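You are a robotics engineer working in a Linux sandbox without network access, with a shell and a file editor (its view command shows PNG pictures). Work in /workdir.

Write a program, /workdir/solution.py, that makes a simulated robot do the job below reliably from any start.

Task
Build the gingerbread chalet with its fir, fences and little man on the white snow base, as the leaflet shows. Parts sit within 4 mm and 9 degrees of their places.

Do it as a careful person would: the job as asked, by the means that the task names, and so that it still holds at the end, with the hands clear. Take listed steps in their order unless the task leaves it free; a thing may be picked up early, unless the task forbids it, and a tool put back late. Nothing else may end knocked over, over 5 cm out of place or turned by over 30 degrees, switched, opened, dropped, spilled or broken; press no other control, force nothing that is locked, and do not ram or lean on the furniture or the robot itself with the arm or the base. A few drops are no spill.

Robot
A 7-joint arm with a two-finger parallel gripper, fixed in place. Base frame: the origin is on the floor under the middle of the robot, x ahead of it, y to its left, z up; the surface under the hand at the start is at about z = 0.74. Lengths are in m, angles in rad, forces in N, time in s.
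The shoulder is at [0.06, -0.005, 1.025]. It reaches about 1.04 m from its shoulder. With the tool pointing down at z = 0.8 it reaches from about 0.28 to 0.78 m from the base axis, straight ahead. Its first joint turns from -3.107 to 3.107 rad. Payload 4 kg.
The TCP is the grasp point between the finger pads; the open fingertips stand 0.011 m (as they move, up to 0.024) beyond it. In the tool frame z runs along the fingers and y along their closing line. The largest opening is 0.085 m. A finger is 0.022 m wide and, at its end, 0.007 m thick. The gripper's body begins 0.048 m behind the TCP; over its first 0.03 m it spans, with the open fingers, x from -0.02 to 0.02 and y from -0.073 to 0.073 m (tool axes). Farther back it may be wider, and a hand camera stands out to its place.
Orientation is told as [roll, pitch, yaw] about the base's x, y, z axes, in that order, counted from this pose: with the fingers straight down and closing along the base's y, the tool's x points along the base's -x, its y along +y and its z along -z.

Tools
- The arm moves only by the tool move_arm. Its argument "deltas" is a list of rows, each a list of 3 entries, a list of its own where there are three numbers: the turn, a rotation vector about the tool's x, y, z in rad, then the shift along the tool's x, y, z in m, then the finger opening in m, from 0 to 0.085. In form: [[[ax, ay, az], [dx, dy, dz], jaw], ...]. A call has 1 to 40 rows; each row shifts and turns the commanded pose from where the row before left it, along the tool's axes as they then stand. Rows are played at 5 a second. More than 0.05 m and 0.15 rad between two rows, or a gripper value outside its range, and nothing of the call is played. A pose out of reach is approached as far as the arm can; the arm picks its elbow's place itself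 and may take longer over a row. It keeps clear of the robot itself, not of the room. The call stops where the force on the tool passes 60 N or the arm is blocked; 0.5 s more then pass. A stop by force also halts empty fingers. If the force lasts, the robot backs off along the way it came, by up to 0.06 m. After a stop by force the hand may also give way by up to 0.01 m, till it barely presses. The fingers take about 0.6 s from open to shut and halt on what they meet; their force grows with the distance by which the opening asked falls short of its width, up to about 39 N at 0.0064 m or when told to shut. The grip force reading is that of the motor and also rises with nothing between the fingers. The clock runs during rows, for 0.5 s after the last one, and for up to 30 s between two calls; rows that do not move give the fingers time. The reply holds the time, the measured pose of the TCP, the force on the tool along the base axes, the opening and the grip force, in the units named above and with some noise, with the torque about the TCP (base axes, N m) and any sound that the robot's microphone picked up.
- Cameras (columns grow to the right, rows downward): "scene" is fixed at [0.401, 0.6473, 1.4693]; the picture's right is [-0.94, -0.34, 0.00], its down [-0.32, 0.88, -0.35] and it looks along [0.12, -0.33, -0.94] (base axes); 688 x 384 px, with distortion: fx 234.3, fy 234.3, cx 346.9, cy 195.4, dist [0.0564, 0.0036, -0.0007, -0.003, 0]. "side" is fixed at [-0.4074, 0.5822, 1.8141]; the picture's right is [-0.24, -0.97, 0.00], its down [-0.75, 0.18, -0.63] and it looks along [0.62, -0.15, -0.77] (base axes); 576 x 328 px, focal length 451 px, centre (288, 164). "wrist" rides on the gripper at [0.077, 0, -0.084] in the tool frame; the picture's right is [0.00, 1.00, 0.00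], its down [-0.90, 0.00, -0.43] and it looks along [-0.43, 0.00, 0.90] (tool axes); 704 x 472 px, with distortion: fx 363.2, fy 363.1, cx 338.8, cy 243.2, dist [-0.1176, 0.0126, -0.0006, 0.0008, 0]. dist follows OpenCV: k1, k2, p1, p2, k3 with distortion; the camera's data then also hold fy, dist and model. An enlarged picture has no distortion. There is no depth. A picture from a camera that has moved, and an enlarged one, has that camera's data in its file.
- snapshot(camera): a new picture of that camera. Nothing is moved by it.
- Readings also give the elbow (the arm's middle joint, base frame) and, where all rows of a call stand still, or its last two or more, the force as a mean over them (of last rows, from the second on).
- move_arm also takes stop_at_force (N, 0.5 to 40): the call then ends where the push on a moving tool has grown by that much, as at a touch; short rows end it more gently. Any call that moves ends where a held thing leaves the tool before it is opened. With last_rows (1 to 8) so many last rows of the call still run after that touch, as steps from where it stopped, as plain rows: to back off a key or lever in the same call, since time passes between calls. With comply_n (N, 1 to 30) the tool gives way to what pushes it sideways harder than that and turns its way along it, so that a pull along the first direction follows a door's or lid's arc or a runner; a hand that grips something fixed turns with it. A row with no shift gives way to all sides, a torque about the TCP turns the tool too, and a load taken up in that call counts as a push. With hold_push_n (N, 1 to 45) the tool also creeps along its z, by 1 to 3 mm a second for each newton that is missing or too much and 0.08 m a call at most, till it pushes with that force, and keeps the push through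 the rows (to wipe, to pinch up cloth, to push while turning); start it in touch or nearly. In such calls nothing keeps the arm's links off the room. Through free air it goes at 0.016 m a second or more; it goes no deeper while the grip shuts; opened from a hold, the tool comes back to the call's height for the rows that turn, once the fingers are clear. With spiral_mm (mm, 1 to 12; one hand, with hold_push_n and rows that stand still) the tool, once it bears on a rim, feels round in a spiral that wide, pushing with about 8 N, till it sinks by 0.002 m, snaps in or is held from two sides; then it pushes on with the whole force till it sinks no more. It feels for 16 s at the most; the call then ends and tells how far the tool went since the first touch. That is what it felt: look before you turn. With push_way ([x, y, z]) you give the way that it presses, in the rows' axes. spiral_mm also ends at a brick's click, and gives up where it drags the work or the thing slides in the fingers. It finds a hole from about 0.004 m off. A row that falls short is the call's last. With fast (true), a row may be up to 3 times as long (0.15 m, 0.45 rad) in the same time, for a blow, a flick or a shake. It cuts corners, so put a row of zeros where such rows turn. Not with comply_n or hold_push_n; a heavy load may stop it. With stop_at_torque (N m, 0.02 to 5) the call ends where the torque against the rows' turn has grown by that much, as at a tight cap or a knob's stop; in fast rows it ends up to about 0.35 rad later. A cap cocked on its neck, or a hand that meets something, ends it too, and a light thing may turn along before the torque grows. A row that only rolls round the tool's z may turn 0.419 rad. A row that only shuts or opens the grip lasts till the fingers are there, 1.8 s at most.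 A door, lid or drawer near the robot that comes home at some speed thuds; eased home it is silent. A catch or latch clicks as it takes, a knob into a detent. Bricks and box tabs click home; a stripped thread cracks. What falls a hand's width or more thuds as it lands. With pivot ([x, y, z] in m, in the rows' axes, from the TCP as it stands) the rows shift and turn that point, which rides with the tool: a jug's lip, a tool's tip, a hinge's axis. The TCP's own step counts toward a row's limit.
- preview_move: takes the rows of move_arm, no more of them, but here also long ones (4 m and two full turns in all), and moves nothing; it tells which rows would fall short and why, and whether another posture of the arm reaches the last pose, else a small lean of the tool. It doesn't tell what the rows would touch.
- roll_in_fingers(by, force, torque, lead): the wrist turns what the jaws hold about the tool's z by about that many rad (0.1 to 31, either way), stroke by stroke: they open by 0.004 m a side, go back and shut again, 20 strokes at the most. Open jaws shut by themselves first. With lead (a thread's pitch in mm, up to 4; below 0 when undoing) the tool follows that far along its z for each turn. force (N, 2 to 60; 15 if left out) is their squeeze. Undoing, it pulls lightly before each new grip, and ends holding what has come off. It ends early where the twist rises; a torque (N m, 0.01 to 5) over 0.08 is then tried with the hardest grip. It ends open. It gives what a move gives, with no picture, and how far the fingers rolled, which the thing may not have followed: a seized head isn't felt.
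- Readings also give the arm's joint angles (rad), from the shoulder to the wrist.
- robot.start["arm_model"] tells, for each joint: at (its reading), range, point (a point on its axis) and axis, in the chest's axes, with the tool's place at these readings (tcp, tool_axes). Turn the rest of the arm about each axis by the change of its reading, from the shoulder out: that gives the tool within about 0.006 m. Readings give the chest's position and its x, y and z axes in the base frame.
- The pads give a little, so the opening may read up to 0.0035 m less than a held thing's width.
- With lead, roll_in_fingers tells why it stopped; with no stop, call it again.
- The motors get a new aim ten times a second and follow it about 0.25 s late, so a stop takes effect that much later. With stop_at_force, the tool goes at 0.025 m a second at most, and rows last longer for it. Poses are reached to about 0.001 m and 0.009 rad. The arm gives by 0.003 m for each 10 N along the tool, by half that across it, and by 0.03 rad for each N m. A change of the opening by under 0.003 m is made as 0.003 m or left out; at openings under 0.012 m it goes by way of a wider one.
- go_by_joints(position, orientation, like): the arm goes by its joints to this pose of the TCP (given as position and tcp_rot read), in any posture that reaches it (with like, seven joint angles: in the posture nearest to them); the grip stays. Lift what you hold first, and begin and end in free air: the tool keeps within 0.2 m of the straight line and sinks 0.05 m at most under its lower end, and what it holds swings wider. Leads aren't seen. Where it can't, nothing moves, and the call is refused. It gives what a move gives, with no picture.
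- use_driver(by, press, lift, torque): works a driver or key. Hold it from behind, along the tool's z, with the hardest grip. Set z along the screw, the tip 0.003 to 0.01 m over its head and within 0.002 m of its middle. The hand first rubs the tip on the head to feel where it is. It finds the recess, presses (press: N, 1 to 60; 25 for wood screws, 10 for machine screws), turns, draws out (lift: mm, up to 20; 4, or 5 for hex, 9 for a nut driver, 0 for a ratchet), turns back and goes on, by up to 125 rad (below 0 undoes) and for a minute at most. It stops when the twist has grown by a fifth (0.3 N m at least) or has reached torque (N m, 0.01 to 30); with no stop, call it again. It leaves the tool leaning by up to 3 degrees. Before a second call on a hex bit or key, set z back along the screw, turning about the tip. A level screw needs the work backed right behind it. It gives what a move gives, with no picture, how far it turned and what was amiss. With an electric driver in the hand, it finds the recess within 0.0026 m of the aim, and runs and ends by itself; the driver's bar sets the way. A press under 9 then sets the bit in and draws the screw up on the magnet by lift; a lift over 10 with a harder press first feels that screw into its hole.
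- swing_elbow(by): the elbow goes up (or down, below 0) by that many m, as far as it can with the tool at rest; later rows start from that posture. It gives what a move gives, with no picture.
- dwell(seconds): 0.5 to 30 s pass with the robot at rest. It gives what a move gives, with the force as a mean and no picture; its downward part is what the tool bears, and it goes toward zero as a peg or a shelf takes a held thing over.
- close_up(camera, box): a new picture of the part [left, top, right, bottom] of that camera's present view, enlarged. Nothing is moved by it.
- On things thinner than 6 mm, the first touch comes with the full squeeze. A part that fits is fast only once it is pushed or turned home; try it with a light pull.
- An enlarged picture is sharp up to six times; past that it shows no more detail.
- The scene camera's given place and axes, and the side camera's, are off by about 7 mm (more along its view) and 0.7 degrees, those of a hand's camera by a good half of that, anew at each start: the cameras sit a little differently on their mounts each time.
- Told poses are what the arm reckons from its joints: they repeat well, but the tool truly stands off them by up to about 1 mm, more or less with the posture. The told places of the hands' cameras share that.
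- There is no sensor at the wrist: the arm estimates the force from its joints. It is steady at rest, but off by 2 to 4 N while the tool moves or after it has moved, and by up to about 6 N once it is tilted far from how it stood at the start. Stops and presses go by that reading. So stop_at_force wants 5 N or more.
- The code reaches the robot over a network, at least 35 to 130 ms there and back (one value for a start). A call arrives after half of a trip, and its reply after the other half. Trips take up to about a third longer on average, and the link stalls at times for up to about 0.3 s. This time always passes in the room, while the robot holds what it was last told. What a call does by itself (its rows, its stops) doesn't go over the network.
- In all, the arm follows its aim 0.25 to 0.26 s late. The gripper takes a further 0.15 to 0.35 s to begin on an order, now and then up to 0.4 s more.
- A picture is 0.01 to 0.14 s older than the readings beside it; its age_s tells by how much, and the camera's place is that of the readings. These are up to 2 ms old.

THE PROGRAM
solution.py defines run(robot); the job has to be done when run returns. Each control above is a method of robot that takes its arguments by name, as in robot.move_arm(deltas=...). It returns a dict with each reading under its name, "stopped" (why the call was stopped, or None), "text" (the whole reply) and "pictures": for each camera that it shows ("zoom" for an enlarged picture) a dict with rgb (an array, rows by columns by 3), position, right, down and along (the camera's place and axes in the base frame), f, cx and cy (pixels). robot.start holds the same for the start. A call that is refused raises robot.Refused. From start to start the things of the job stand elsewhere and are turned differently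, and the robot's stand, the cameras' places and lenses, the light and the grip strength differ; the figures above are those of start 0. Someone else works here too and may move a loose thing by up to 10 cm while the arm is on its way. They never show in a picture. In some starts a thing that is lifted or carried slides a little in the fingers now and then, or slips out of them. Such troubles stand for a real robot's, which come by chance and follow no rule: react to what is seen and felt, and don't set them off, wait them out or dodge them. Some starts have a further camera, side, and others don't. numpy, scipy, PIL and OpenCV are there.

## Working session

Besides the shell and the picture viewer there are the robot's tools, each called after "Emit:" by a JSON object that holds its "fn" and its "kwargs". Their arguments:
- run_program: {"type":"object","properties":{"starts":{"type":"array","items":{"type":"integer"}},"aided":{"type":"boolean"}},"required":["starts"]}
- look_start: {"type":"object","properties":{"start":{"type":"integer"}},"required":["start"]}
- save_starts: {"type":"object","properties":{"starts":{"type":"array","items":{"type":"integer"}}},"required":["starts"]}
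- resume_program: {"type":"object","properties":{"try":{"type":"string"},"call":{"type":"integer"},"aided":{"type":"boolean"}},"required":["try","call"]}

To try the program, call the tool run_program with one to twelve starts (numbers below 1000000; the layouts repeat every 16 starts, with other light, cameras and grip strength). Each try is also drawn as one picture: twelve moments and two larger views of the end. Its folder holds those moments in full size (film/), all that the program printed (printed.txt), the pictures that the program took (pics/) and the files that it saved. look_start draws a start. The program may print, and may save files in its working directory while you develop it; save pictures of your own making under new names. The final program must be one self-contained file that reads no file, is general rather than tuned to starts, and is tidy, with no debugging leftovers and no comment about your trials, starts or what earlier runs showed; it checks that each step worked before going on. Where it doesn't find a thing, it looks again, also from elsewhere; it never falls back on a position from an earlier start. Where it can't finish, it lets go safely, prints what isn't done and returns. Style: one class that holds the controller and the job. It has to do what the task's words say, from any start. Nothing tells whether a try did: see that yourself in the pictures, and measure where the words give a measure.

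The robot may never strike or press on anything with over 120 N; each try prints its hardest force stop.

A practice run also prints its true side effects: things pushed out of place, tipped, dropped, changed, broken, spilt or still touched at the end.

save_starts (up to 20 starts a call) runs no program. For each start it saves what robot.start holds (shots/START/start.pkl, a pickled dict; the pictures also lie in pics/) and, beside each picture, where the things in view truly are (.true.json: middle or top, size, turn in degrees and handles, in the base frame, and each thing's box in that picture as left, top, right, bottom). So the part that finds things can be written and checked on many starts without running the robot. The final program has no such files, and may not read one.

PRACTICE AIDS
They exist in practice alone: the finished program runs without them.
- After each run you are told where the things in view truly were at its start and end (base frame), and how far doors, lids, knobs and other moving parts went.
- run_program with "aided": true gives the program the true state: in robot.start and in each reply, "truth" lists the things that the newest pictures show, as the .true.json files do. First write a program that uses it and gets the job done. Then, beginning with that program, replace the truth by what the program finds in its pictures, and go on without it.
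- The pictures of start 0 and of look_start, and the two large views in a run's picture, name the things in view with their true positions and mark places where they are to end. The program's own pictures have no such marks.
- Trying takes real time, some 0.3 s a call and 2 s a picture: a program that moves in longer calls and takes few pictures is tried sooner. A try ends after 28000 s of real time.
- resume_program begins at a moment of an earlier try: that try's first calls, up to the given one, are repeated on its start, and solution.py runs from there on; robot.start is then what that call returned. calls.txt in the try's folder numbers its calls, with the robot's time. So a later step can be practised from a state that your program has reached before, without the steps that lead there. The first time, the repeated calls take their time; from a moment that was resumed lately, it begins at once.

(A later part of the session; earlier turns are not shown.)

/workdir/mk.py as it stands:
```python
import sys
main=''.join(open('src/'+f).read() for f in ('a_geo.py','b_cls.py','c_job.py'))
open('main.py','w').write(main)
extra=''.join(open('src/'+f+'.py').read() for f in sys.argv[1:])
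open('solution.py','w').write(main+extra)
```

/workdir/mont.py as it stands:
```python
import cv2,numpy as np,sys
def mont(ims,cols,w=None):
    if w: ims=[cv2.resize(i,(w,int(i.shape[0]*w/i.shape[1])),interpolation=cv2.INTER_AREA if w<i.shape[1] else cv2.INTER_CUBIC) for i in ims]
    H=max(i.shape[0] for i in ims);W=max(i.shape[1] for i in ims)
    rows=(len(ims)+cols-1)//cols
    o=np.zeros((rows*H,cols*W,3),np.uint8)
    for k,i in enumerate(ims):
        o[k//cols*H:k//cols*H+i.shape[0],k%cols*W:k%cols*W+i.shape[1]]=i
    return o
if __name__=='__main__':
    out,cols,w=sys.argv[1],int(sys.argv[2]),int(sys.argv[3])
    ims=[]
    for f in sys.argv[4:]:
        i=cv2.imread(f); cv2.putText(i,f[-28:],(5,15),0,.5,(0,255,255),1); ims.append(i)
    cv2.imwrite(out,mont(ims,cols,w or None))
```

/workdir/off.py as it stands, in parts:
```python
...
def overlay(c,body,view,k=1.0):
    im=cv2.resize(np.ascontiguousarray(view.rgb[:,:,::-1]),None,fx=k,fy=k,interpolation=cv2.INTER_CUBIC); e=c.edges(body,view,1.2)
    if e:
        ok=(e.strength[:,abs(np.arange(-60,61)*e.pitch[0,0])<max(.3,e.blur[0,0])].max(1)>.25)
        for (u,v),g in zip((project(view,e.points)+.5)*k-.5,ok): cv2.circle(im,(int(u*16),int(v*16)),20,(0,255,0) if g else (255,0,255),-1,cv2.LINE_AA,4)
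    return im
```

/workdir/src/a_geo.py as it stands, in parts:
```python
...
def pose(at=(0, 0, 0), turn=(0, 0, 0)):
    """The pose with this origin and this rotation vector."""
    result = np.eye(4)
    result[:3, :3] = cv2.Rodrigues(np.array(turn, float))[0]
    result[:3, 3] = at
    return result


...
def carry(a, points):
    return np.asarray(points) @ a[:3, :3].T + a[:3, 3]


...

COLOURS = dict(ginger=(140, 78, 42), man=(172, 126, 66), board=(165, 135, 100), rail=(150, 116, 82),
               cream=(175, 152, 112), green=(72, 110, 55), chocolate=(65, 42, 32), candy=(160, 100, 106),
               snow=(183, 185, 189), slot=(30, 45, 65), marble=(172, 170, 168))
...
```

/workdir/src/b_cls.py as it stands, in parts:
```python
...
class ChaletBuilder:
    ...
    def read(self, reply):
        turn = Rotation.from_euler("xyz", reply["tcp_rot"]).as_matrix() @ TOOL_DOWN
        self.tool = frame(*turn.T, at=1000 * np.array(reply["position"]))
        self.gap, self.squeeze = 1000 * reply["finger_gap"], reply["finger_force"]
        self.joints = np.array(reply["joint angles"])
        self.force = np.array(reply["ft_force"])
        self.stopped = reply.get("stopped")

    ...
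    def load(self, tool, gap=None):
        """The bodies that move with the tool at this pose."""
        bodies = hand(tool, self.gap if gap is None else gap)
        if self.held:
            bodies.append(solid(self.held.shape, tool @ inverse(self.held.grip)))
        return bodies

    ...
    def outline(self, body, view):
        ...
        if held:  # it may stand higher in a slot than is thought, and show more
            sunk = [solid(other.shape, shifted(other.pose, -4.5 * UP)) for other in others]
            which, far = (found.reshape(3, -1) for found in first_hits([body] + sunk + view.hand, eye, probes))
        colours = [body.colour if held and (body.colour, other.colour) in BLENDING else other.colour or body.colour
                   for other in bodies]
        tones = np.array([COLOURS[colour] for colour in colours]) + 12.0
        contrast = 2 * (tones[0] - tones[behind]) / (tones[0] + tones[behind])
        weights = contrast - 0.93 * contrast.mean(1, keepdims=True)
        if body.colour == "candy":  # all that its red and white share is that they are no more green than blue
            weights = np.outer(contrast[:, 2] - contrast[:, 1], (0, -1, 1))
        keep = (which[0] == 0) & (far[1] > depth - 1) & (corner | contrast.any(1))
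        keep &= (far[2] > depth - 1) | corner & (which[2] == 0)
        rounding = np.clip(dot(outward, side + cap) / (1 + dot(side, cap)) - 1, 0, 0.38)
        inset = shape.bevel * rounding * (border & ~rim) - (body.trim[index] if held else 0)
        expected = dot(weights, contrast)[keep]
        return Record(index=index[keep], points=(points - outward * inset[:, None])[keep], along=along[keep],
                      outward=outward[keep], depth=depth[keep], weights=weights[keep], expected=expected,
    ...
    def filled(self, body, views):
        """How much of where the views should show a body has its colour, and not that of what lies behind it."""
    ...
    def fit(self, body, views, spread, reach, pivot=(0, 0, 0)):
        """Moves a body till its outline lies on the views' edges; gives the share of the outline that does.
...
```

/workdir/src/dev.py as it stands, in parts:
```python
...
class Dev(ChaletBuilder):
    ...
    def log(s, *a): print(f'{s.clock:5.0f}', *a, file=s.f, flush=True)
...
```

```bash
cd /workdir; python3 - <<'E'
s=open('src/b_cls.py').read()
s=s.replace("""        if body.colour == "candy":  # all that""","""        if body.colour == "cream":  # it takes on the colour of its surroundings, so any edge may be its own
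            weights *= 0
        elif body.colour == "candy":  # all that""")
open('src/b_cls.py','w').write(s)
s=open('src/a_geo.py').read()
s=s.replace("cream=(175, 152, 112)","cream=(160, 146, 122)").replace("man=(172, 126, 66)","man=(160, 114, 58)").replace("chocolate=(65, 42, 32)","chocolate=(48, 34, 26)")
open('src/a_geo.py','w').write(s)
E
python3 mk.py dev; cat > t18.py <<'E'
# replay of fits of standing parts: as logged, displaced, and absent
from off import *
import re,os
from multiprocessing import Pool
def go(a):
    run,n,old=a; c,b,views,d=load(run,n); p0=b.pose
    r=c.fit(b,views,d['spread'],d['reach'],d['pivot']); f=c.filled(b,views); p1=b.pose
    onbase=np.linalg.norm(b.pose[:2,3]-c.base.pose[:2,3])<150
    b.pose=p0@pose((0,0,-22)); r2=c.fit(b,views,d['spread'],d['reach'],d['pivot']); f2=c.filled(b,views)
    return f"{run[-1]}:{n}{'B' if onbase else ''}x{len(views)} {old}>{r:.2f}/{f:.1f} d{np.linalg.norm(carry(p1,b.shape.middle)-carry(p0,b.shape.middle)):.1f} ({r2:.2f}/{f2:.1f})"
if __name__=='__main__':
  kind=sys.argv[1]; jobs=[]
  for run in sys.argv[2:]:
    lastL=None
    for line in open(f'runs/{run}/log.txt'):
        m=re.search(r'fit(\d+) L\[([\d, ]+)\] (\w+) (\S+)/',line)
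        if not m or m[2]==lastL or m[3]!=kind: continue
        lastL=m[2]; jobs.append((run,int(m[1]),m[4]))
  with Pool(2) as p: print(' | '.join(p.map(go,jobs)))
E
export OMP_NUM_THREADS=1; RUNS="026_start1 026_start2 026_start3 028_start4 028_start5 028_start7 028_start8 028_start9"; python3 t18.py fence $RUNS 028_start6; echo; python3 t18.py door $RUNS 028_start6; echo; K="fence upper_fir" python3 t13.py $RUNS | cut -c1-200
```

```text
1:172x1 0.95>0.99/1.0 d1.0 (0.31/1.0) | 1:184Bx1 0.91>1.00/1.0 d1.2 (0.00/1.0) | 1:185x1 0.95>0.97/1.0 d1.4 (0.12/1.0) | 1:197Bx1 0.85>0.89/1.0 d2.0 (0.00/1.0) | 2:205x1 0.93>0.96/1.0 d1.7 (0.30/1.0) | 2:217Bx1 0.75>0.96/1.0 d0.4 (0.12/1.0) | 2:218x1 0.95>0.96/1.0 d1.7 (0.25/1.0) | 2:230Bx1 0.80>0.91/1.0 d1.0 (0.09/1.0) | 3:210x1 0.92>0.94/1.0 d1.1 (0.12/1.0) | 3:222Bx1 0.75>0.98/1.0 d0.8 (0.15/1.0) | 3:223x1 0.90>0.93/1.0 d1.0 (0.36/1.0) | 3:235Bx1 0.86>0.89/1.0 d0.7 (0.07/1.0) | 4:160x1 0.91>0.91/1.0 d2.0 (0.30/1.0) | 4:172Bx1 0.88>0.90/1.0 d0.4 (0.08/1.0) | 4:173x1 0.97>0.97/1.0 d1.5 (0.30/1.0) | 4:185Bx1 0.31>0.84/1.0 d0.9 (0.05/1.0) | 4:186Bx2 0.20>0.98/1.0 d0.8 (0.10/1.0) | 4:188x1 0.08>0.08/1.0 d0.3 (0.19/1.0) | 5:168x1 0.94>0.94/1.0 d1.8 (0.23/1.0) | 5:180Bx1 0.90>0.92/1.0 d1.4 (0.09/1.0) | 5:181x1 0.93>0.93/1.0 d1.9 (0.28/1.0) | 5:193Bx1 0.88>0.90/1.0 d0.5 (0.17/1.0) | 7:181x1 1.00>1.00/1.0 d1.7 (0.24/1.0) | 7:193Bx1 0.84>0.84/1.0 d0.9 (0.11/1.0) | 7:194x1 1.00>1.00/1.0 d1.6 (0.36/1.0) | 7:206Bx1 0.32>0.98/1.0 d0.6 (0.00/1.0) | 7:207Bx2 0.34>0.96/1.0 d0.5 (0.06/1.0) | 7:209Bx3 0.38>0.95/1.0 d0.6 (0.08/1.0) | 7:211x1 0.07>0.07/1.0 d0.3 (0.06/1.0) | 8:163x1 1.00>1.00/1.0 d1.0 (0.19/1.0) | 8:175Bx1 0.88>0.98/1.0 d0.7 (0.00/1.0) | 8:176x1 1.00>1.00/1.0 d1.0 (0.34/1.0) | 8:188Bx1 0.86>0.95/1.0 d1.1 (0.00/1.0) | 9:173x1 0.99>0.99/1.0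 d0.7 (0.21/1.0) | 9:185Bx1 0.89>0.96/1.0 d1.4 (0.00/1.0) | 9:186x1 0.98>0.98/1.0 d1.3 (0.16/1.0) | 9:198Bx1 0.89>0.92/1.0 d1.4 (0.00/1.0) | 6:586x1 1.00>1.00/1.0 d1.3 (0.25/1.0) | 6:598Bx1 0.80>0.94/1.0 d0.7 (0.17/1.0) | 6:599x1 1.00>1.00/1.0 d1.3 (0.35/1.0) | 6:611Bx1 0.12>0.92/1.0 d0.8 (0.00/1.0) | 6:612x1 0.07>0.07/1.0 d0.5 (0.08/1.0)

1:68x1 0.74>0.84/0.9 d1.5 (0.15/0.6) | 1:81Bx1 0.93>0.97/0.8 d1.3 (0.00/0.0) | 2:111x1 0.69>0.83/0.8 d2.1 (0.16/0.6) | 2:124Bx1 0.84>0.88/1.0 d0.8 (0.00/1.0) | 3:102x1 0.77>0.95/0.8 d1.7 (0.16/0.6) | 3:115Bx1 0.58>0.46/1.0 d0.7 (0.00/1.0) | 3:116Bx2 0.46>0.43/1.0 d1.3 (0.00/1.0) | 3:118Bx3 0.52>0.49/1.0 d1.5 (0.00/1.0) | 4:70x1 0.95>0.92/0.8 d2.0 (0.17/0.6) | 4:83Bx1 0.94>0.88/1.0 d1.1 (0.00/1.0) | 5:66x1 0.97>0.95/0.8 d1.8 (0.16/0.6) | 5:79Bx1 0.89>0.83/1.0 d1.4 (0.00/1.0) | 7:84x1 0.99>0.96/0.9 d1.4 (0.17/0.6) | 7:97Bx1 1.00>0.94/0.9 d0.8 (0.00/1.0) | 8:68x1 0.76>0.71/0.7 d0.5 (0.00/0.0) | 8:80Bx1 0.29>0.45/1.0 d3.3 (0.00/1.0) | 8:81Bx2 0.44>0.46/0.9 d1.1 (0.00/1.0) | 9:74x1 0.97>0.96/0.9 d1.4 (0.14/0.6) | 9:87Bx1 0.94>0.94/1.0 d0.3 (0.00/0.9) | 6:71x1 0.95>0.95/0.9 d1.5 (0.16/0.6) | 6:84Bx1 0.65>0.59/0.9 d0.5 (0.00/1.0) | 6:85Bx2 0.49>0.43/0.9 d0.7 (0.00/1.0) | 6:87Bx3 0.49>0.49/0.8 d1.0 (0.00/0.8)

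1 upper_fir 157:0.7/4/0.9 160:0.0/3/1.0 163:0.0/4/0.9 165:0.2/8/1.0 167:0.1/6/1.0/E2.0 169:0.1/3/1.0
1 fence 173:0.1/12/0.9 176:0.1/22/0.9 179:0.3/9/0.9/t2 182:0.1/3/0.9
1 fence 186:0.5/-21/1.0 189:0.1/-30/1.0 192:1.3/82/0.9/t4 195:0.1/83/1.0/t4
2 upper_fir 189:0.2/7/0.7 192:0.2/11/1.0 195:0.1/11/0.9 197:0.1/9/1.0 199:0.0/9/1.0 202:0.0/9/1.0
2 fence 206:0.4/6/1.0 209:0.1/13/1.0 212:0.3/-7/0.9 215:0.0/-6/0.9
2 fence 219:0.3/12/1.0 222:0.1/21/1.0 225:0.2/6/1.0 228:0.0/10/0.9
3 upper_fir 195:0.3/-1/0.9 198:0.1/-2/0.9 201:0.1/-1/0.9 203:0.2/-7/1.0 205:0.1/-5/0.9 207:0.1/-6/0.9
3 fence 211:0.4/12/1.0 214:0.1/21/1.0 217:0.4/35/0.9 220:0.0/35/0.9
3 fence 224:0.1/0/1.0 227:0.1/8/1.0 230:0.2/-11/0.9 233:0.1/-11/0.9
4 upper_fir 144:0.4/5/0.8 147:0.3/11/0.9 150:0.1/9/0.9 152:0.4/16/1.0/E2.0 154:1.1/24/0.9/E2.2 156:0.6/21/1.0
4 fence 161:0.4/6/0.9 164:0.1/13/0.9 167:0.3/4/0.9 170:0.1/2/0.9
4 fence 174:0.2/-5/1.0 177:0.1/3/0.9 180:0.5/-7/0.9 183:0.1/-2/0.9
5 upper_fir 153:0.9/12/0.7 156:0.3/5/0.8 159:0.0/5/0.8 161:0.1/6/1.0 163:0.1/3/1.0 165:0.1/4/0.9
5 fence 169:0.8/21/1.0 172:0.2/31/1.0 175:0.2/-7/0.9/E1.9 178:0.0/-6/1.0
5 fence 182:0.4/14/1.0 185:0.1/21/1.0 188:0.3/-12/0.9 191:0.1/-9/1.0
7 upper_fir 158:0.5/10/0.8 161:0.2/13/0.9 164:0.1/11/0.9 166:0.2/14/0.9 168:0.2/17/0.9 171:0.1/18/1.0 175:0.4/25/1.0 178:0.0/24/0.9
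7 fence 182:0.2/3/0.9 185:0.1/8/0.9 188:0.3/-6/1.0/E2.5 191:0.1/-8/0.8/E2.4
7 fence 195:0.2/5/0.9 198:0.1/12/1.0 201:0.5/-19/0.9/E2.7 204:0.2/-24/0.9/E3.0/t2
8 upper_fir 141:0.7/7/0.7 144:0.2/12/0.8 147:0.1/13/0.9/E1.7 149:0.5/22/1.0/E1.9 151:0.1/24/0.9/E1.8 154:0.0/25/1.0 157:0.9/44/1.0/E2.7 160:2.1!/56/1.0/E2.7
8 fence 164:0.5/5/1.0 167:0.1/12/0.9 170:0.4/-20/1.0 173:0.1/-26/1.0
8 fence 177:0.2/4/1.0 180:0.1/8/0.9 183:0.6/-18/0.9 186:0.1/-22/1.0/t2
9 upper_fir 158:0.3/-2/1.0 161:0.0/-2/1.0 164:0.1/-2/1.0 166:0.3/-8/0.8 168:0.2/-14/0.9 170:0.3/-19/1.0/E1.9
9 fence 174:0.2/17/1.0 177:0.1/24/1.0 180:0.3/-17/1.0 183:0.2/-17/0.9/t3
9 fence 187:0.3/-9/1.0 190:0.1/-13/0.9 193:0.5/33/1.0/t3 196:0.1/29/0.9/t2
```

```bash
cd /workdir; cat > show.py <<'E'
# show.py run:fit[:view] ... refits with present code and draws overlays
from off import *
ims=[]
for a in sys.argv[1:]:
    run,n,*k=a.split(':'); c,b,views,d=load(run,int(n))
    r=c.fit(b,views,d['spread'],d['reach'],d['pivot'])
    for v in ([views[int(k[0])]] if k else views):
        im=overlay(c,b,v); im=cv2.resize(im,(520,int(520*im.shape[0]/im.shape[1])),interpolation=cv2.INTER_AREA)[:350]
        im=np.pad(im,((0,350-im.shape[0]),(0,0),(0,0))); cv2.putText(im,f'{a} {r:.2f}',(3,14),0,.5,(0,255,255),1); ims.append(im)
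while len(ims)%3: ims.append(ims[0]*0)
cv2.imwrite('v/a.jpg',np.vstack([np.hstack(ims[i:i+3]) for i in range(0,len(ims),3)]))
E
python3 show.py 026_start3:118 028_start6:87
```

```text
(no output)
```

View /workdir/v/a.jpg

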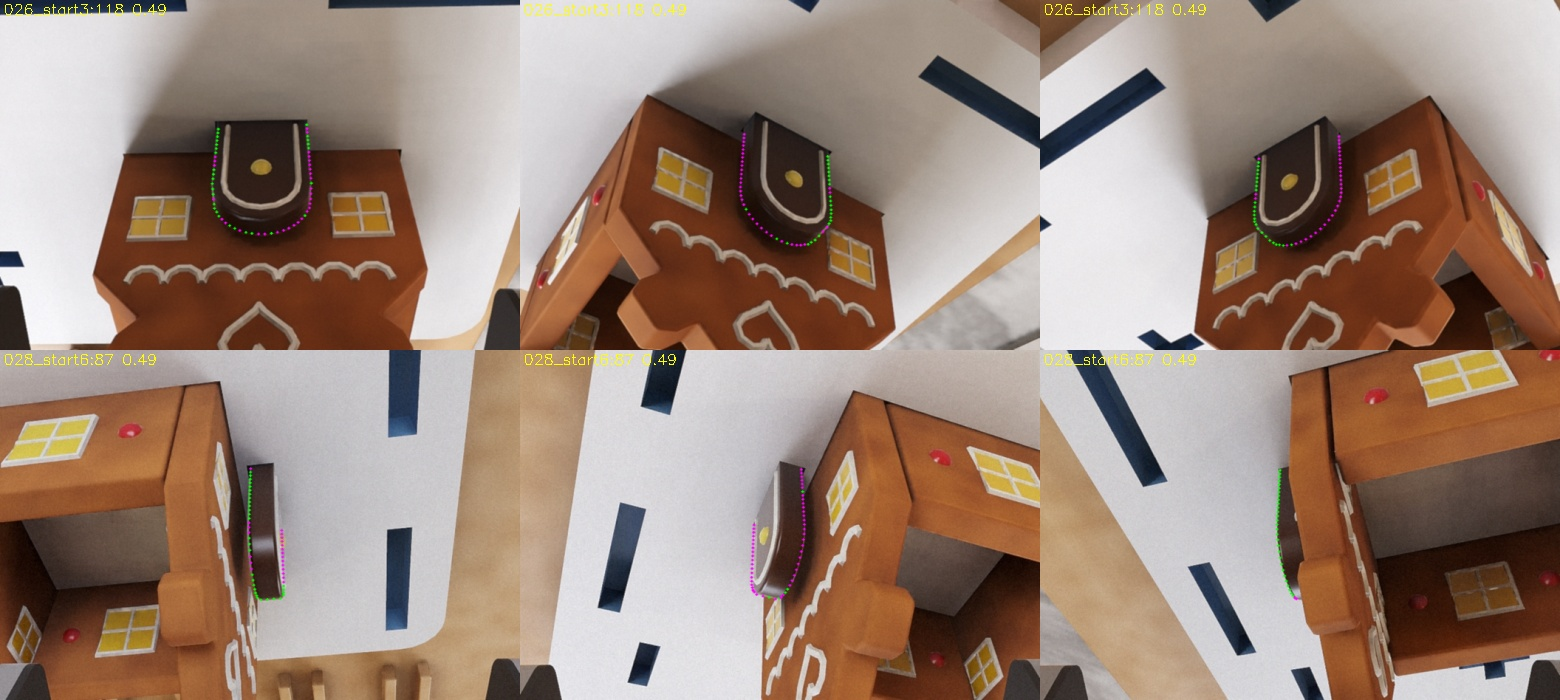

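```bash
cd /workdir; wc -l src/*.py; cat src/a_geo.py
```

```text
  366 src/a_geo.py
  482 src/b_cls.py
  379 src/c_job.py
  112 src/dev.py
    7 src/exp1.py
   14 src/exp2.py
 1360 total
"""Builds the gingerbread chalet on the snow base.

Every thing is modelled as a prism. The prisms' outlines are fitted to the edges in the wrist
camera's pictures, and the same prisms keep the hand clear of what stands around.
Lengths are in mm, angles in rad, and poses are 4 x 4 matrices.
"""
from functools import lru_cache
from itertools import product
from types import SimpleNamespace as Record

import cv2
import numpy as np
from scipy.ndimage import gaussian_filter1d
from scipy.optimize import least_squares
from scipy.spatial.transform import Rotation


# ---------------------------------------------------------------------------------- geometry

def pose(at=(0, 0, 0), turn=(0, 0, 0)):
    """The pose with this origin and this rotation vector."""
    result = np.eye(4)
    result[:3, :3] = cv2.Rodrigues(np.array(turn, float))[0]
    result[:3, 3] = at
    return result


def frame(x, y, z, at=(0, 0, 0)):
    """The pose with these axes and this origin."""
    result = np.eye(4)
    result[:3] = np.column_stack([x, y, z, at])
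    return result


def inverse(a):
    return frame(*a[:3, :3], at=-a[:3, 3] @ a[:3, :3])


def carry(a, points):
    return np.asarray(points) @ a[:3, :3].T + a[:3, 3]


def shifted(a, by):
    return pose(by) @ a


def difference(a, b):
    """The shift and the turn that lead from pose a to pose b, in a's axes."""
    step = inverse(a) @ b
    return np.r_[step[:3, 3], Rotation.from_matrix(step[:3, :3]).as_rotvec()]


def between(a, b, share):
    step = difference(a, b) * share
    return a @ pose(step[:3], step[3:])


def unit(v):
    return v / (np.linalg.norm(v, axis=-1, keepdims=True) + 1e-12)


def dot(a, b):
    return (a * b).sum(-1)


def rectangle(width, height, x=0.0, y=0.0):
    return [(x + i * width / 2, y + j * height / 2) for i, j in ((-1, -1), (1, -1), (1, 1), (-1, 1))]


def arc(x, y, radius, first, last, count):
    angles = np.radians(np.linspace(first, last, count))
    return [(x + radius * np.cos(a), y + radius * np.sin(a)) for a in angles]


def mirrored(half):
    """A whole outline from its right half."""
    return list(half) + [(-x, y) for x, y in half[::-1] if x > 1e-6]


def prism(loops, low, high, bevel=0.0, spacing=2.0):
    """An outline in x and y (the first loop, less the others), drawn out along z.

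    It holds samples of its edges, each with its direction and the normals of its two faces.
    """
    loops = [np.array(loop, float) for loop in loops]
    starts, ends, samples = [], [], []
    for k, loop in enumerate(loops):
        depth = sum(cv2.pointPolygonTest(np.float32(other), tuple(loop[0]), False) > 0
                    for j, other in enumerate(loops) if j != k)
        if (cv2.contourArea(np.float32(loop), True) > 0) == bool(depth % 2):
            loop = loop[::-1]
        starts.append(loop)
        ends.append(np.roll(loop, -1, 0))
        sides = np.c_[ends[-1] - loop, np.zeros(len(loop))]
        normals = unit(np.cross(sides, (0, 0, 1)))
        for corner, side, normal, before in zip(loop, sides, normals, np.roll(normals, 1, 0)):
            edges = [((*corner, z), side, (0, 0, cap)) for z, cap in ((low, -1), (high, 1))]
            if np.cross(before, normal)[2] > 0:
                edges.append(((*corner, low), np.array([0, 0, high - low]), before))
            for start, along, other in edges:
                count = max(1, round(np.linalg.norm(along) / spacing))
                share = (np.arange(count)[:, None] + 0.5) / count
                facts = np.r_[unit(along), normal, other, k > 0 and other[2] == 1]
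                samples.append(np.c_[start + share * along, np.tile(facts, (count, 1))])
    starts, samples = np.vstack(starts), np.vstack(samples)
    corners = np.vstack([np.c_[starts, np.full(len(starts), z)] for z in (low, high)])
    return Record(loops=loops, starts=starts, sides=np.vstack(ends) - starts, bevel=bevel, corners=corners,
                  low=corners.min(0), high=corners.max(0), middle=(corners.min(0) + corners.max(0)) / 2,
                  points=samples[:, :3], along=samples[:, 3:6], faces=(samples[:, 6:9], samples[:, 9:12]),
                  hole_rim=samples[:, 12] > 0, cloud=np.vstack([samples[:, :3], corners]))


def covers(shape, points):
    """Which of the points lie within the prism's outline."""
    offset = points[:, None, :2] - shape.starts
    crossing = (offset[..., 1] < 0) != (offset[..., 1] < shape.sides[:, 1])
    left = offset[..., 0] * shape.sides[:, 1] < offset[..., 1] * shape.sides[:, 0]
    return (crossing & (left == (shape.sides[:, 1] > 0))).sum(1) % 2 == 1


def nearest(shape, points, limit):
    """The least distance of the points from the prism (below 0 inside), up to the limit."""
    points = points[((points > shape.low - limit) & (points < shape.high + limit)).all(1)]
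    if not len(points):
        return limit
    offset = points[:, None, :2] - shape.starts
    share = np.clip(dot(offset, shape.sides) / dot(shape.sides, shape.sides), 0, 1)
    across = np.linalg.norm(offset - share[..., None] * shape.sides, axis=2).min(1)
    across[covers(shape, points)] *= -1
    along = np.maximum(shape.low[2] - points[:, 2], points[:, 2] - shape.high[2])
    outside = np.hypot(np.maximum(across, 0), np.maximum(along, 0))
    return min(limit, (outside + np.minimum(np.maximum(across, along), 0)).min())


def clearance(movers, others, limit=12.0):
    """The least distance between two groups of bodies, up to the limit."""
    for bodies, targets in ((movers, others), (others, movers)):
        cloud = np.vstack([carry(body.pose, body.shape.cloud) for body in bodies])
        corners = np.vstack([carry(body.pose, body.shape.corners) for body in targets])
        cloud = cloud[((cloud > corners.min(0) - limit) & (cloud < corners.max(0) + limit)).all(1)]
        for body in targets:
            limit = nearest(body.shape, carry(inverse(body.pose), cloud), limit)
            if limit <= 0:
                return limit
    return limit


def first_hits(bodies, eye, rays):
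    """For each ray from the eye, the number of the first body that it meets (or -1), and how far off."""
    which, distance = np.full(len(rays), -1), np.full(len(rays), np.inf)
    for k, body in enumerate(bodies):
        shape, origin = body.shape, carry(inverse(body.pose), eye)
        local = rays @ body.pose[:3, :3] + 1e-9
        bounds = np.stack([(shape.low - origin) / local, (shape.high - origin) / local])
        enter, leave = bounds.min(0), bounds.max(0)
        near = np.flatnonzero((enter.max(1) < leave.min(1)) & (leave.min(1) > 0))
        if not len(near):
            continue
        way, enter, leave = local[near], enter[near, 2], leave[near, 2]
        offset = shape.starts - origin[:2]
        slant = way[:, :1] * shape.sides[:, 1] - way[:, 1:2] * shape.sides[:, 0] + 1e-12
        far = (offset[:, 0] * shape.sides[:, 1] - offset[:, 1] * shape.sides[:, 0]) / slant
        share = (offset[:, 0] * way[:, 1:2] - offset[:, 1] * way[:, :1]) / slant
        met = (share >= 0) & (share <= 1) & (far > np.maximum(enter, 0)[:, None]) & (far < leave[:, None])
        far = np.where(met, far, np.inf).min(1)
        far = np.where((enter > 0) & covers(shape, origin + enter[:, None] * way), enter, far)
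        nearer = far < distance[near]
        which[near[nearer]], distance[near[nearer]] = k, far[nearer]
    return which, distance


def project(view, points):
    """Pixel coordinates of points in a camera's view."""
    local = carry(inverse(view.pose), points)
    flat = local[..., :2] / np.maximum(local[..., 2:], 1.0)
    radius = np.minimum(dot(flat, flat), 4.0)[..., None]
    return view.centre + view.focal * flat * (1 + view.bend[0] * radius + view.bend[1] * radius ** 2)


def in_picture(view, pixels, margin=1):
    return ((pixels >= margin) & (pixels <= view.size - 1 - margin)).all(-1)


def tint(rgb):
    """Colours as two ratios and a brightness; shade changes the ratios but little."""
    red, green, blue = np.log(np.maximum(rgb, 0) + 12.0).T
    return np.c_[red - green, green - blue, 0.25 * green]


def sample(image, pixels):
    return cv2.remap(image, pixels.astype(np.float32), None, cv2.INTER_LINEAR, borderMode=cv2.BORDER_REPLICATE)


# ----------------------------------------------------------------------------------- the kit
# A flat part's own axes: x across it, y up from the middle of its foot, z out of its front.
# The base's and the board's axes: z up from the middle of the top, the front towards -y.

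UP = np.array([0.0, 0.0, 1.0])
UPRIGHT = pose(turn=(np.pi / 2, 0, 0))
ABOUT_FACE = pose(turn=(0, np.pi, 0))
TABLE_HEIGHT, BOARD_THICKNESS, BASE_THICKNESS, SLOT_DEPTH, RAIL_HEIGHT = 740.0, 12.0, 26.0, 12.0, 8.0
GABLE_HEIGHT, ROOF_WIDTH, CANDY_RADIUS = 107.0, 78.0, 6.5

COLOURS = dict(ginger=(140, 78, 42), man=(160, 114, 58), board=(165, 135, 100), rail=(150, 116, 82),
               cream=(160, 146, 122), green=(72, 110, 55), chocolate=(48, 34, 26), candy=(160, 100, 106),
               snow=(183, 185, 189), slot=(30, 45, 65), marble=(172, 170, 168))
BLENDING = (("chocolate", "ginger"),)  # the glossy door mirrors the gable behind it

FIR_SIDE = [(15, 0), (15, 16), (30.6, 16), (19, 37), (25.5, 37), (14.1, 58), (19.6, 58)]
PICKETS = [corner for x in (21, 7) for corner in
           ((x + 5.4, 30.3), (x + 5.4, 35.8), (x, 41.3), (x - 5.4, 35.8), (x - 5.4, 30.3))]
OUTLINES = dict(
    gable=[mirrored([(45, 0), (45, 62), (30, 77), (35.3, 82), (36.8, 87), (29.3, 94), (24.6, 92.6),
                     (19.4, 87.6), (0, GABLE_HEIGHT)])],
    wall=[rectangle(68, 58, y=29)],
    door=[mirrored([(14, 0)] + arc(0, 40, 14, 0, 90, 7))],
    roof=[rectangle(116, ROOF_WIDTH, y=39), rectangle(13, 19, -40, 43), rectangle(13, 19, 40, 43)],
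    lower_fir=[mirrored(FIR_SIDE + [(10.2, 76), (4.4, 76), (4.4, 43)])],
    upper_fir=[mirrored([(4.4, 44), (4.4, 0)] + FIR_SIDE + [(0, 94)])],
    fence=[mirrored([(28, 0), (28, 30.3)] + PICKETS)],
    man=[mirrored([(15, 0), (15, 16), (17, 19), (9.6, 37.7), (10.3, 42.2), (21, 39.3), (24, 42.4), (23, 47)]
                  + arc(0, 60.5, 10.3, -56, 90, 7))],
)
SHAPES = {kind: prism(loops, -half, half, bevel=1.5) for kind, loops in OUTLINES.items()
          for half in [5 if kind in ("gable", "wall") else 4]}
SHAPES["candy"] = prism([arc(0, 0, CANDY_RADIUS, 0, 337.5, 16)], -55, 55, spacing=4)

CROSS = [(78 + x, 35 + y) for x, y in mirrored([(4.4, -15.4), (4.4, -4.4), (15.4, -4.4), (15.4, 4.4),
                                                (4.4, 4.4), (4.4, 15.4)])]
BASE_RIM = [corner for k, (x, y) in enumerate(((1, 1), (-1, 1), (-1, -1), (1, -1)))
            for corner in arc(100 * x, 70 * y, 20, 90 * k, 90 * k + 90, 5)]
BASE = prism([BASE_RIM, rectangle(90.8, 90.8, -30, 30), rectangle(69.2, 69.2, -30, 30), CROSS,
              rectangle(28.8, 8.8, -30, -23.5), rectangle(56.8, 8.8, -78, -70), rectangle(56.8, 8.8, 18, -70),
              rectangle(30.8, 8.8, 78, -50)], -BASE_THICKNESS, 0, bevel=1.5)
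SLOT_FLOOR = prism([rectangle(220, 156)], -SLOT_DEPTH, -0.3, spacing=30)
BOARD = prism([rectangle(780, 300)], -BOARD_THICKNESS, 0, bevel=1.5, spacing=8)
TABLE = prism([rectangle(3000, 3000)], TABLE_HEIGHT - 50, TABLE_HEIGHT, spacing=3000)
LEAFLET_ROOM = prism([[(152, -12), (700, -12), (700, 268), (264, 268)]], -400, 330, spacing=10)
SIDEWAYS = frame((0, 1, 0), (0, 0, 1), (1, 0, 0))


def in_slot(x, y, heading=0.0):
    return pose((x, y, -SLOT_DEPTH), (0, 0, heading)) @ UPRIGHT


def on_slope(heading):
    ridge = pose((-30, 30, GABLE_HEIGHT - SLOT_DEPTH), (0, 0, heading))
    return ridge @ pose(turn=(np.pi / 4, 0, 0)) @ pose((0, -ROOF_WIDTH - 1, 4))


ON_RIDGE = pose((-30, 30, GABLE_HEIGHT - SLOT_DEPTH + 7.5)) @ UPRIGHT

# The leaflet's steps: the kind of part, its colour, its stands on the board, its places on the base.
STEPS = (
    ("gable", "ginger", ((-200, 40), (-200, 95)), (in_slot(-30, 70), in_slot(-30, -10))),
    ("wall", "ginger", ((-200, -15), (-200, -70)), (in_slot(-70, 30, -np.pi / 2), in_slot(10, 30, np.pi / 2))),
    ("door", "chocolate", ((300, 70),), (in_slot(-30, -23.5),)),
    ("roof", "ginger", ((-320, 20), (-320, 80)), (on_slope(-np.pi / 2), on_slope(np.pi / 2))),
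    ("candy", "candy", ((-320, -50),), (ON_RIDGE,)),
    ("lower_fir", "green", ((185, 40),), (in_slot(78, 35),)),
    ("upper_fir", "green", ((185, 95),), (in_slot(78, 35, np.pi / 2),)),
    ("fence", "cream", ((300, -40), (300, 15)), (in_slot(-78, -70), in_slot(18, -70))),
    ("man", "man", ((185, -45),), (in_slot(78, -50),)),
)
TWO_FACED = ("gable", "wall", "candy", "lower_fir", "upper_fir")

# Grips by the faces: a cost, the spot (x, y) between the pads, how far past it the fingertips may reach.
FACE_GRIPS = dict(
    gable=((0, (0, 80), (18, 12)),),
    wall=((0, (0, 44), (16, 10)),),
    roof=((0, (0, 50), (10, 0)),),
    lower_fir=((0, (0, 54), (16, 10, 4)),),
    upper_fir=((0, (0, 84), (5, 3)), (0.3, (-18, 50), (12, 4)), (0.3, (18, 50), (12, 4))),
    fence=((0, (0, 30), (10, 7, 4)),),
    man=((0, (0, 48), (14, 8)),),
)
# Grips by the side edges: a cost, the spot (y, z), the width there, how far past it the fingertips may reach.
EDGE_GRIPS = dict(
    door=((0, (34, 4), 28, (10, 6, 3)), (0.2, (34, 7), 28, (10, 6, 3))),
    fence=((0.3, (29, 0), 56, (9, 6, 3)),),
)
BACK_OFF, HOVER, TAKING_ROOM, LEAVING_ROOM = 55.0, 20.0, 14.0, 9.0


def gate(height, corner=(0, 0, 0), tilt=0.0, lean=0.0, wall=1, faces=(1, -1), beside=0.0, room=1.2):
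    """A tight spot on a part's way down, met at this height over its seat, and passed with one corner ahead.

    The part is tilted in its plane and leant out of it, so that the corner dips in with some room; it is then
    drawn against the walls and set upright. The end wall lies outward of the corner (wall 1) or inward (-1).
    The part may lean towards the given faces, and is kept beside its line by the given distance.
    """
    return Record(height=height, corner=np.array(corner, float), tilt=tilt, lean=lean, wall=wall, faces=faces,
                  beside=beside, room=room)


def spot_at(seat, stance=np.eye(4), gates=(), risk=0.0, place=None, drop=0.0):
    """Where a part can be: a seat (y leads out of it), the part's stance in the seat's axes, the gates on the way in.

    A spot on the base has its place in the base's axes. The drop tells how far over its seat the part is let go.
    """
    return Record(seat=seat, stance=stance, gates=gates, risk=risk, place=place, drop=drop)


GATES = dict(
    gable=[gate(SLOT_DEPTH, (45, 0, 5), 0.04, 0.26)],
    wall=[gate(88), gate(72), gate(SLOT_DEPTH, (0, 0, 5), lean=0.26)],
    door=[gate(SLOT_DEPTH, (14, 0, 4), 0.12, 0.3, faces=(1,))],
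    roof=[gate(11.5, beside=-1.2)],
    candy=[],
    lower_fir=[gate(SLOT_DEPTH, (15, 0, 4), 0.11, 0.3)],
    upper_fir=[gate(76, (4.4, 0, 0), 0.28, wall=-1, beside=3), gate(32, (0, 44, 4), lean=0.28),
               gate(SLOT_DEPTH, (15, 0, 0), 0.06)],
    fence=[gate(SLOT_DEPTH, (28, 0, 4), 0.06, 0.3)],
    man=[gate(SLOT_DEPTH, (15, 0, 4), 0.11, 0.3)],
)


# ---------------------------------------------------------------------------------- the hand

TOOL_DOWN = np.diag([-1.0, 1.0, -1.0])
WIDEST, PAD_LENGTH, PAD_WIDTH = 85.0, 37.5, 22.0
LENGTHWISE = frame((1, 0, 0), (0, 0, 1), (0, -1, 0))
HAND_BODY = (
    (prism([mirrored([(20, -48), (40, -80), (40, -93)])], -20, 20, spacing=4), SIDEWAYS),
    (prism([arc(0, 0, 40, 0, 330, 12)], -250, -92, spacing=8), np.eye(4)),
    (prism([arc(0, 0, 52, 0, 315, 8)], -360, -250, spacing=12), np.eye(4)),
    (prism([[(35, -128), (35, -115), (62, -100), (58, -90), (88, -76), (100, -104)]], -15, 15, spacing=4),
     LENGTHWISE),
    (prism([rectangle(47, 100, x=58.5)], -172, -132, spacing=6), np.eye(4)),
    (prism([rectangle(23, 32, x=-43.5)], -126, -80, spacing=4), np.eye(4)),
)


def fingertip(gap):
    """How far the fingertips stand beyond the TCP at this opening."""
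    return np.sqrt(57.1 ** 2 - (gap / 2 - 4.9) ** 2) - 32


def pad_corner(tilt):
    """How much lower than the middle of its tip a pad reaches when it is tilted in its plane."""
    return max(7.5 * abs(np.sin(tilt)), 11 * abs(np.sin(tilt)) - 3.5 * np.cos(tilt))


@lru_cache(maxsize=None)
def finger_shapes(gap):
    """The pads, the fingers' backs and their linkages at this opening, with their poses in the tool's axes."""
    half, tip, shut = gap / 2, fingertip(gap), 1 - gap / WIDEST
    out, back = 62 - 7 * shut, -88 + 26 * shut
    pad = prism([mirrored([(7.5, tip), (11, tip - 3.5), (11, tip - PAD_LENGTH)])], half, half + 7)
    finger = prism([[(half + 7, tip - 6), (half + 13, tip - 10), (half + 14, tip - 38), (half + 7, tip - 38)]], -8, 8)
    linkage = prism([[(half + 1.5, tip - 39), (half + 14, tip - 37), (half + 30, tip - 43), (half + 34, tip - 52),
                      (out + 8, back), (out, back - 9), (8, -90), (8, -72)]], -20, 20, spacing=3)
    return [(shape, pose(turn=(0, 0, turn)) @ axes) for turn in (0, np.pi)
            for shape, axes in ((pad, LENGTHWISE), (finger, SIDEWAYS), (linkage, SIDEWAYS))]


def solid(shape, where, colour=None):
    return Record(shape=shape, pose=where, colour=colour)


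def hand(tool, gap, whole=True):
    """The hand's bodies at this pose and opening; only the fingers and the palm unless whole."""
    shapes = finger_shapes(int(round(gap))) + list(HAND_BODY if whole else HAND_BODY[:1])
    return [solid(shape, tool @ where) for shape, where in shapes]
```

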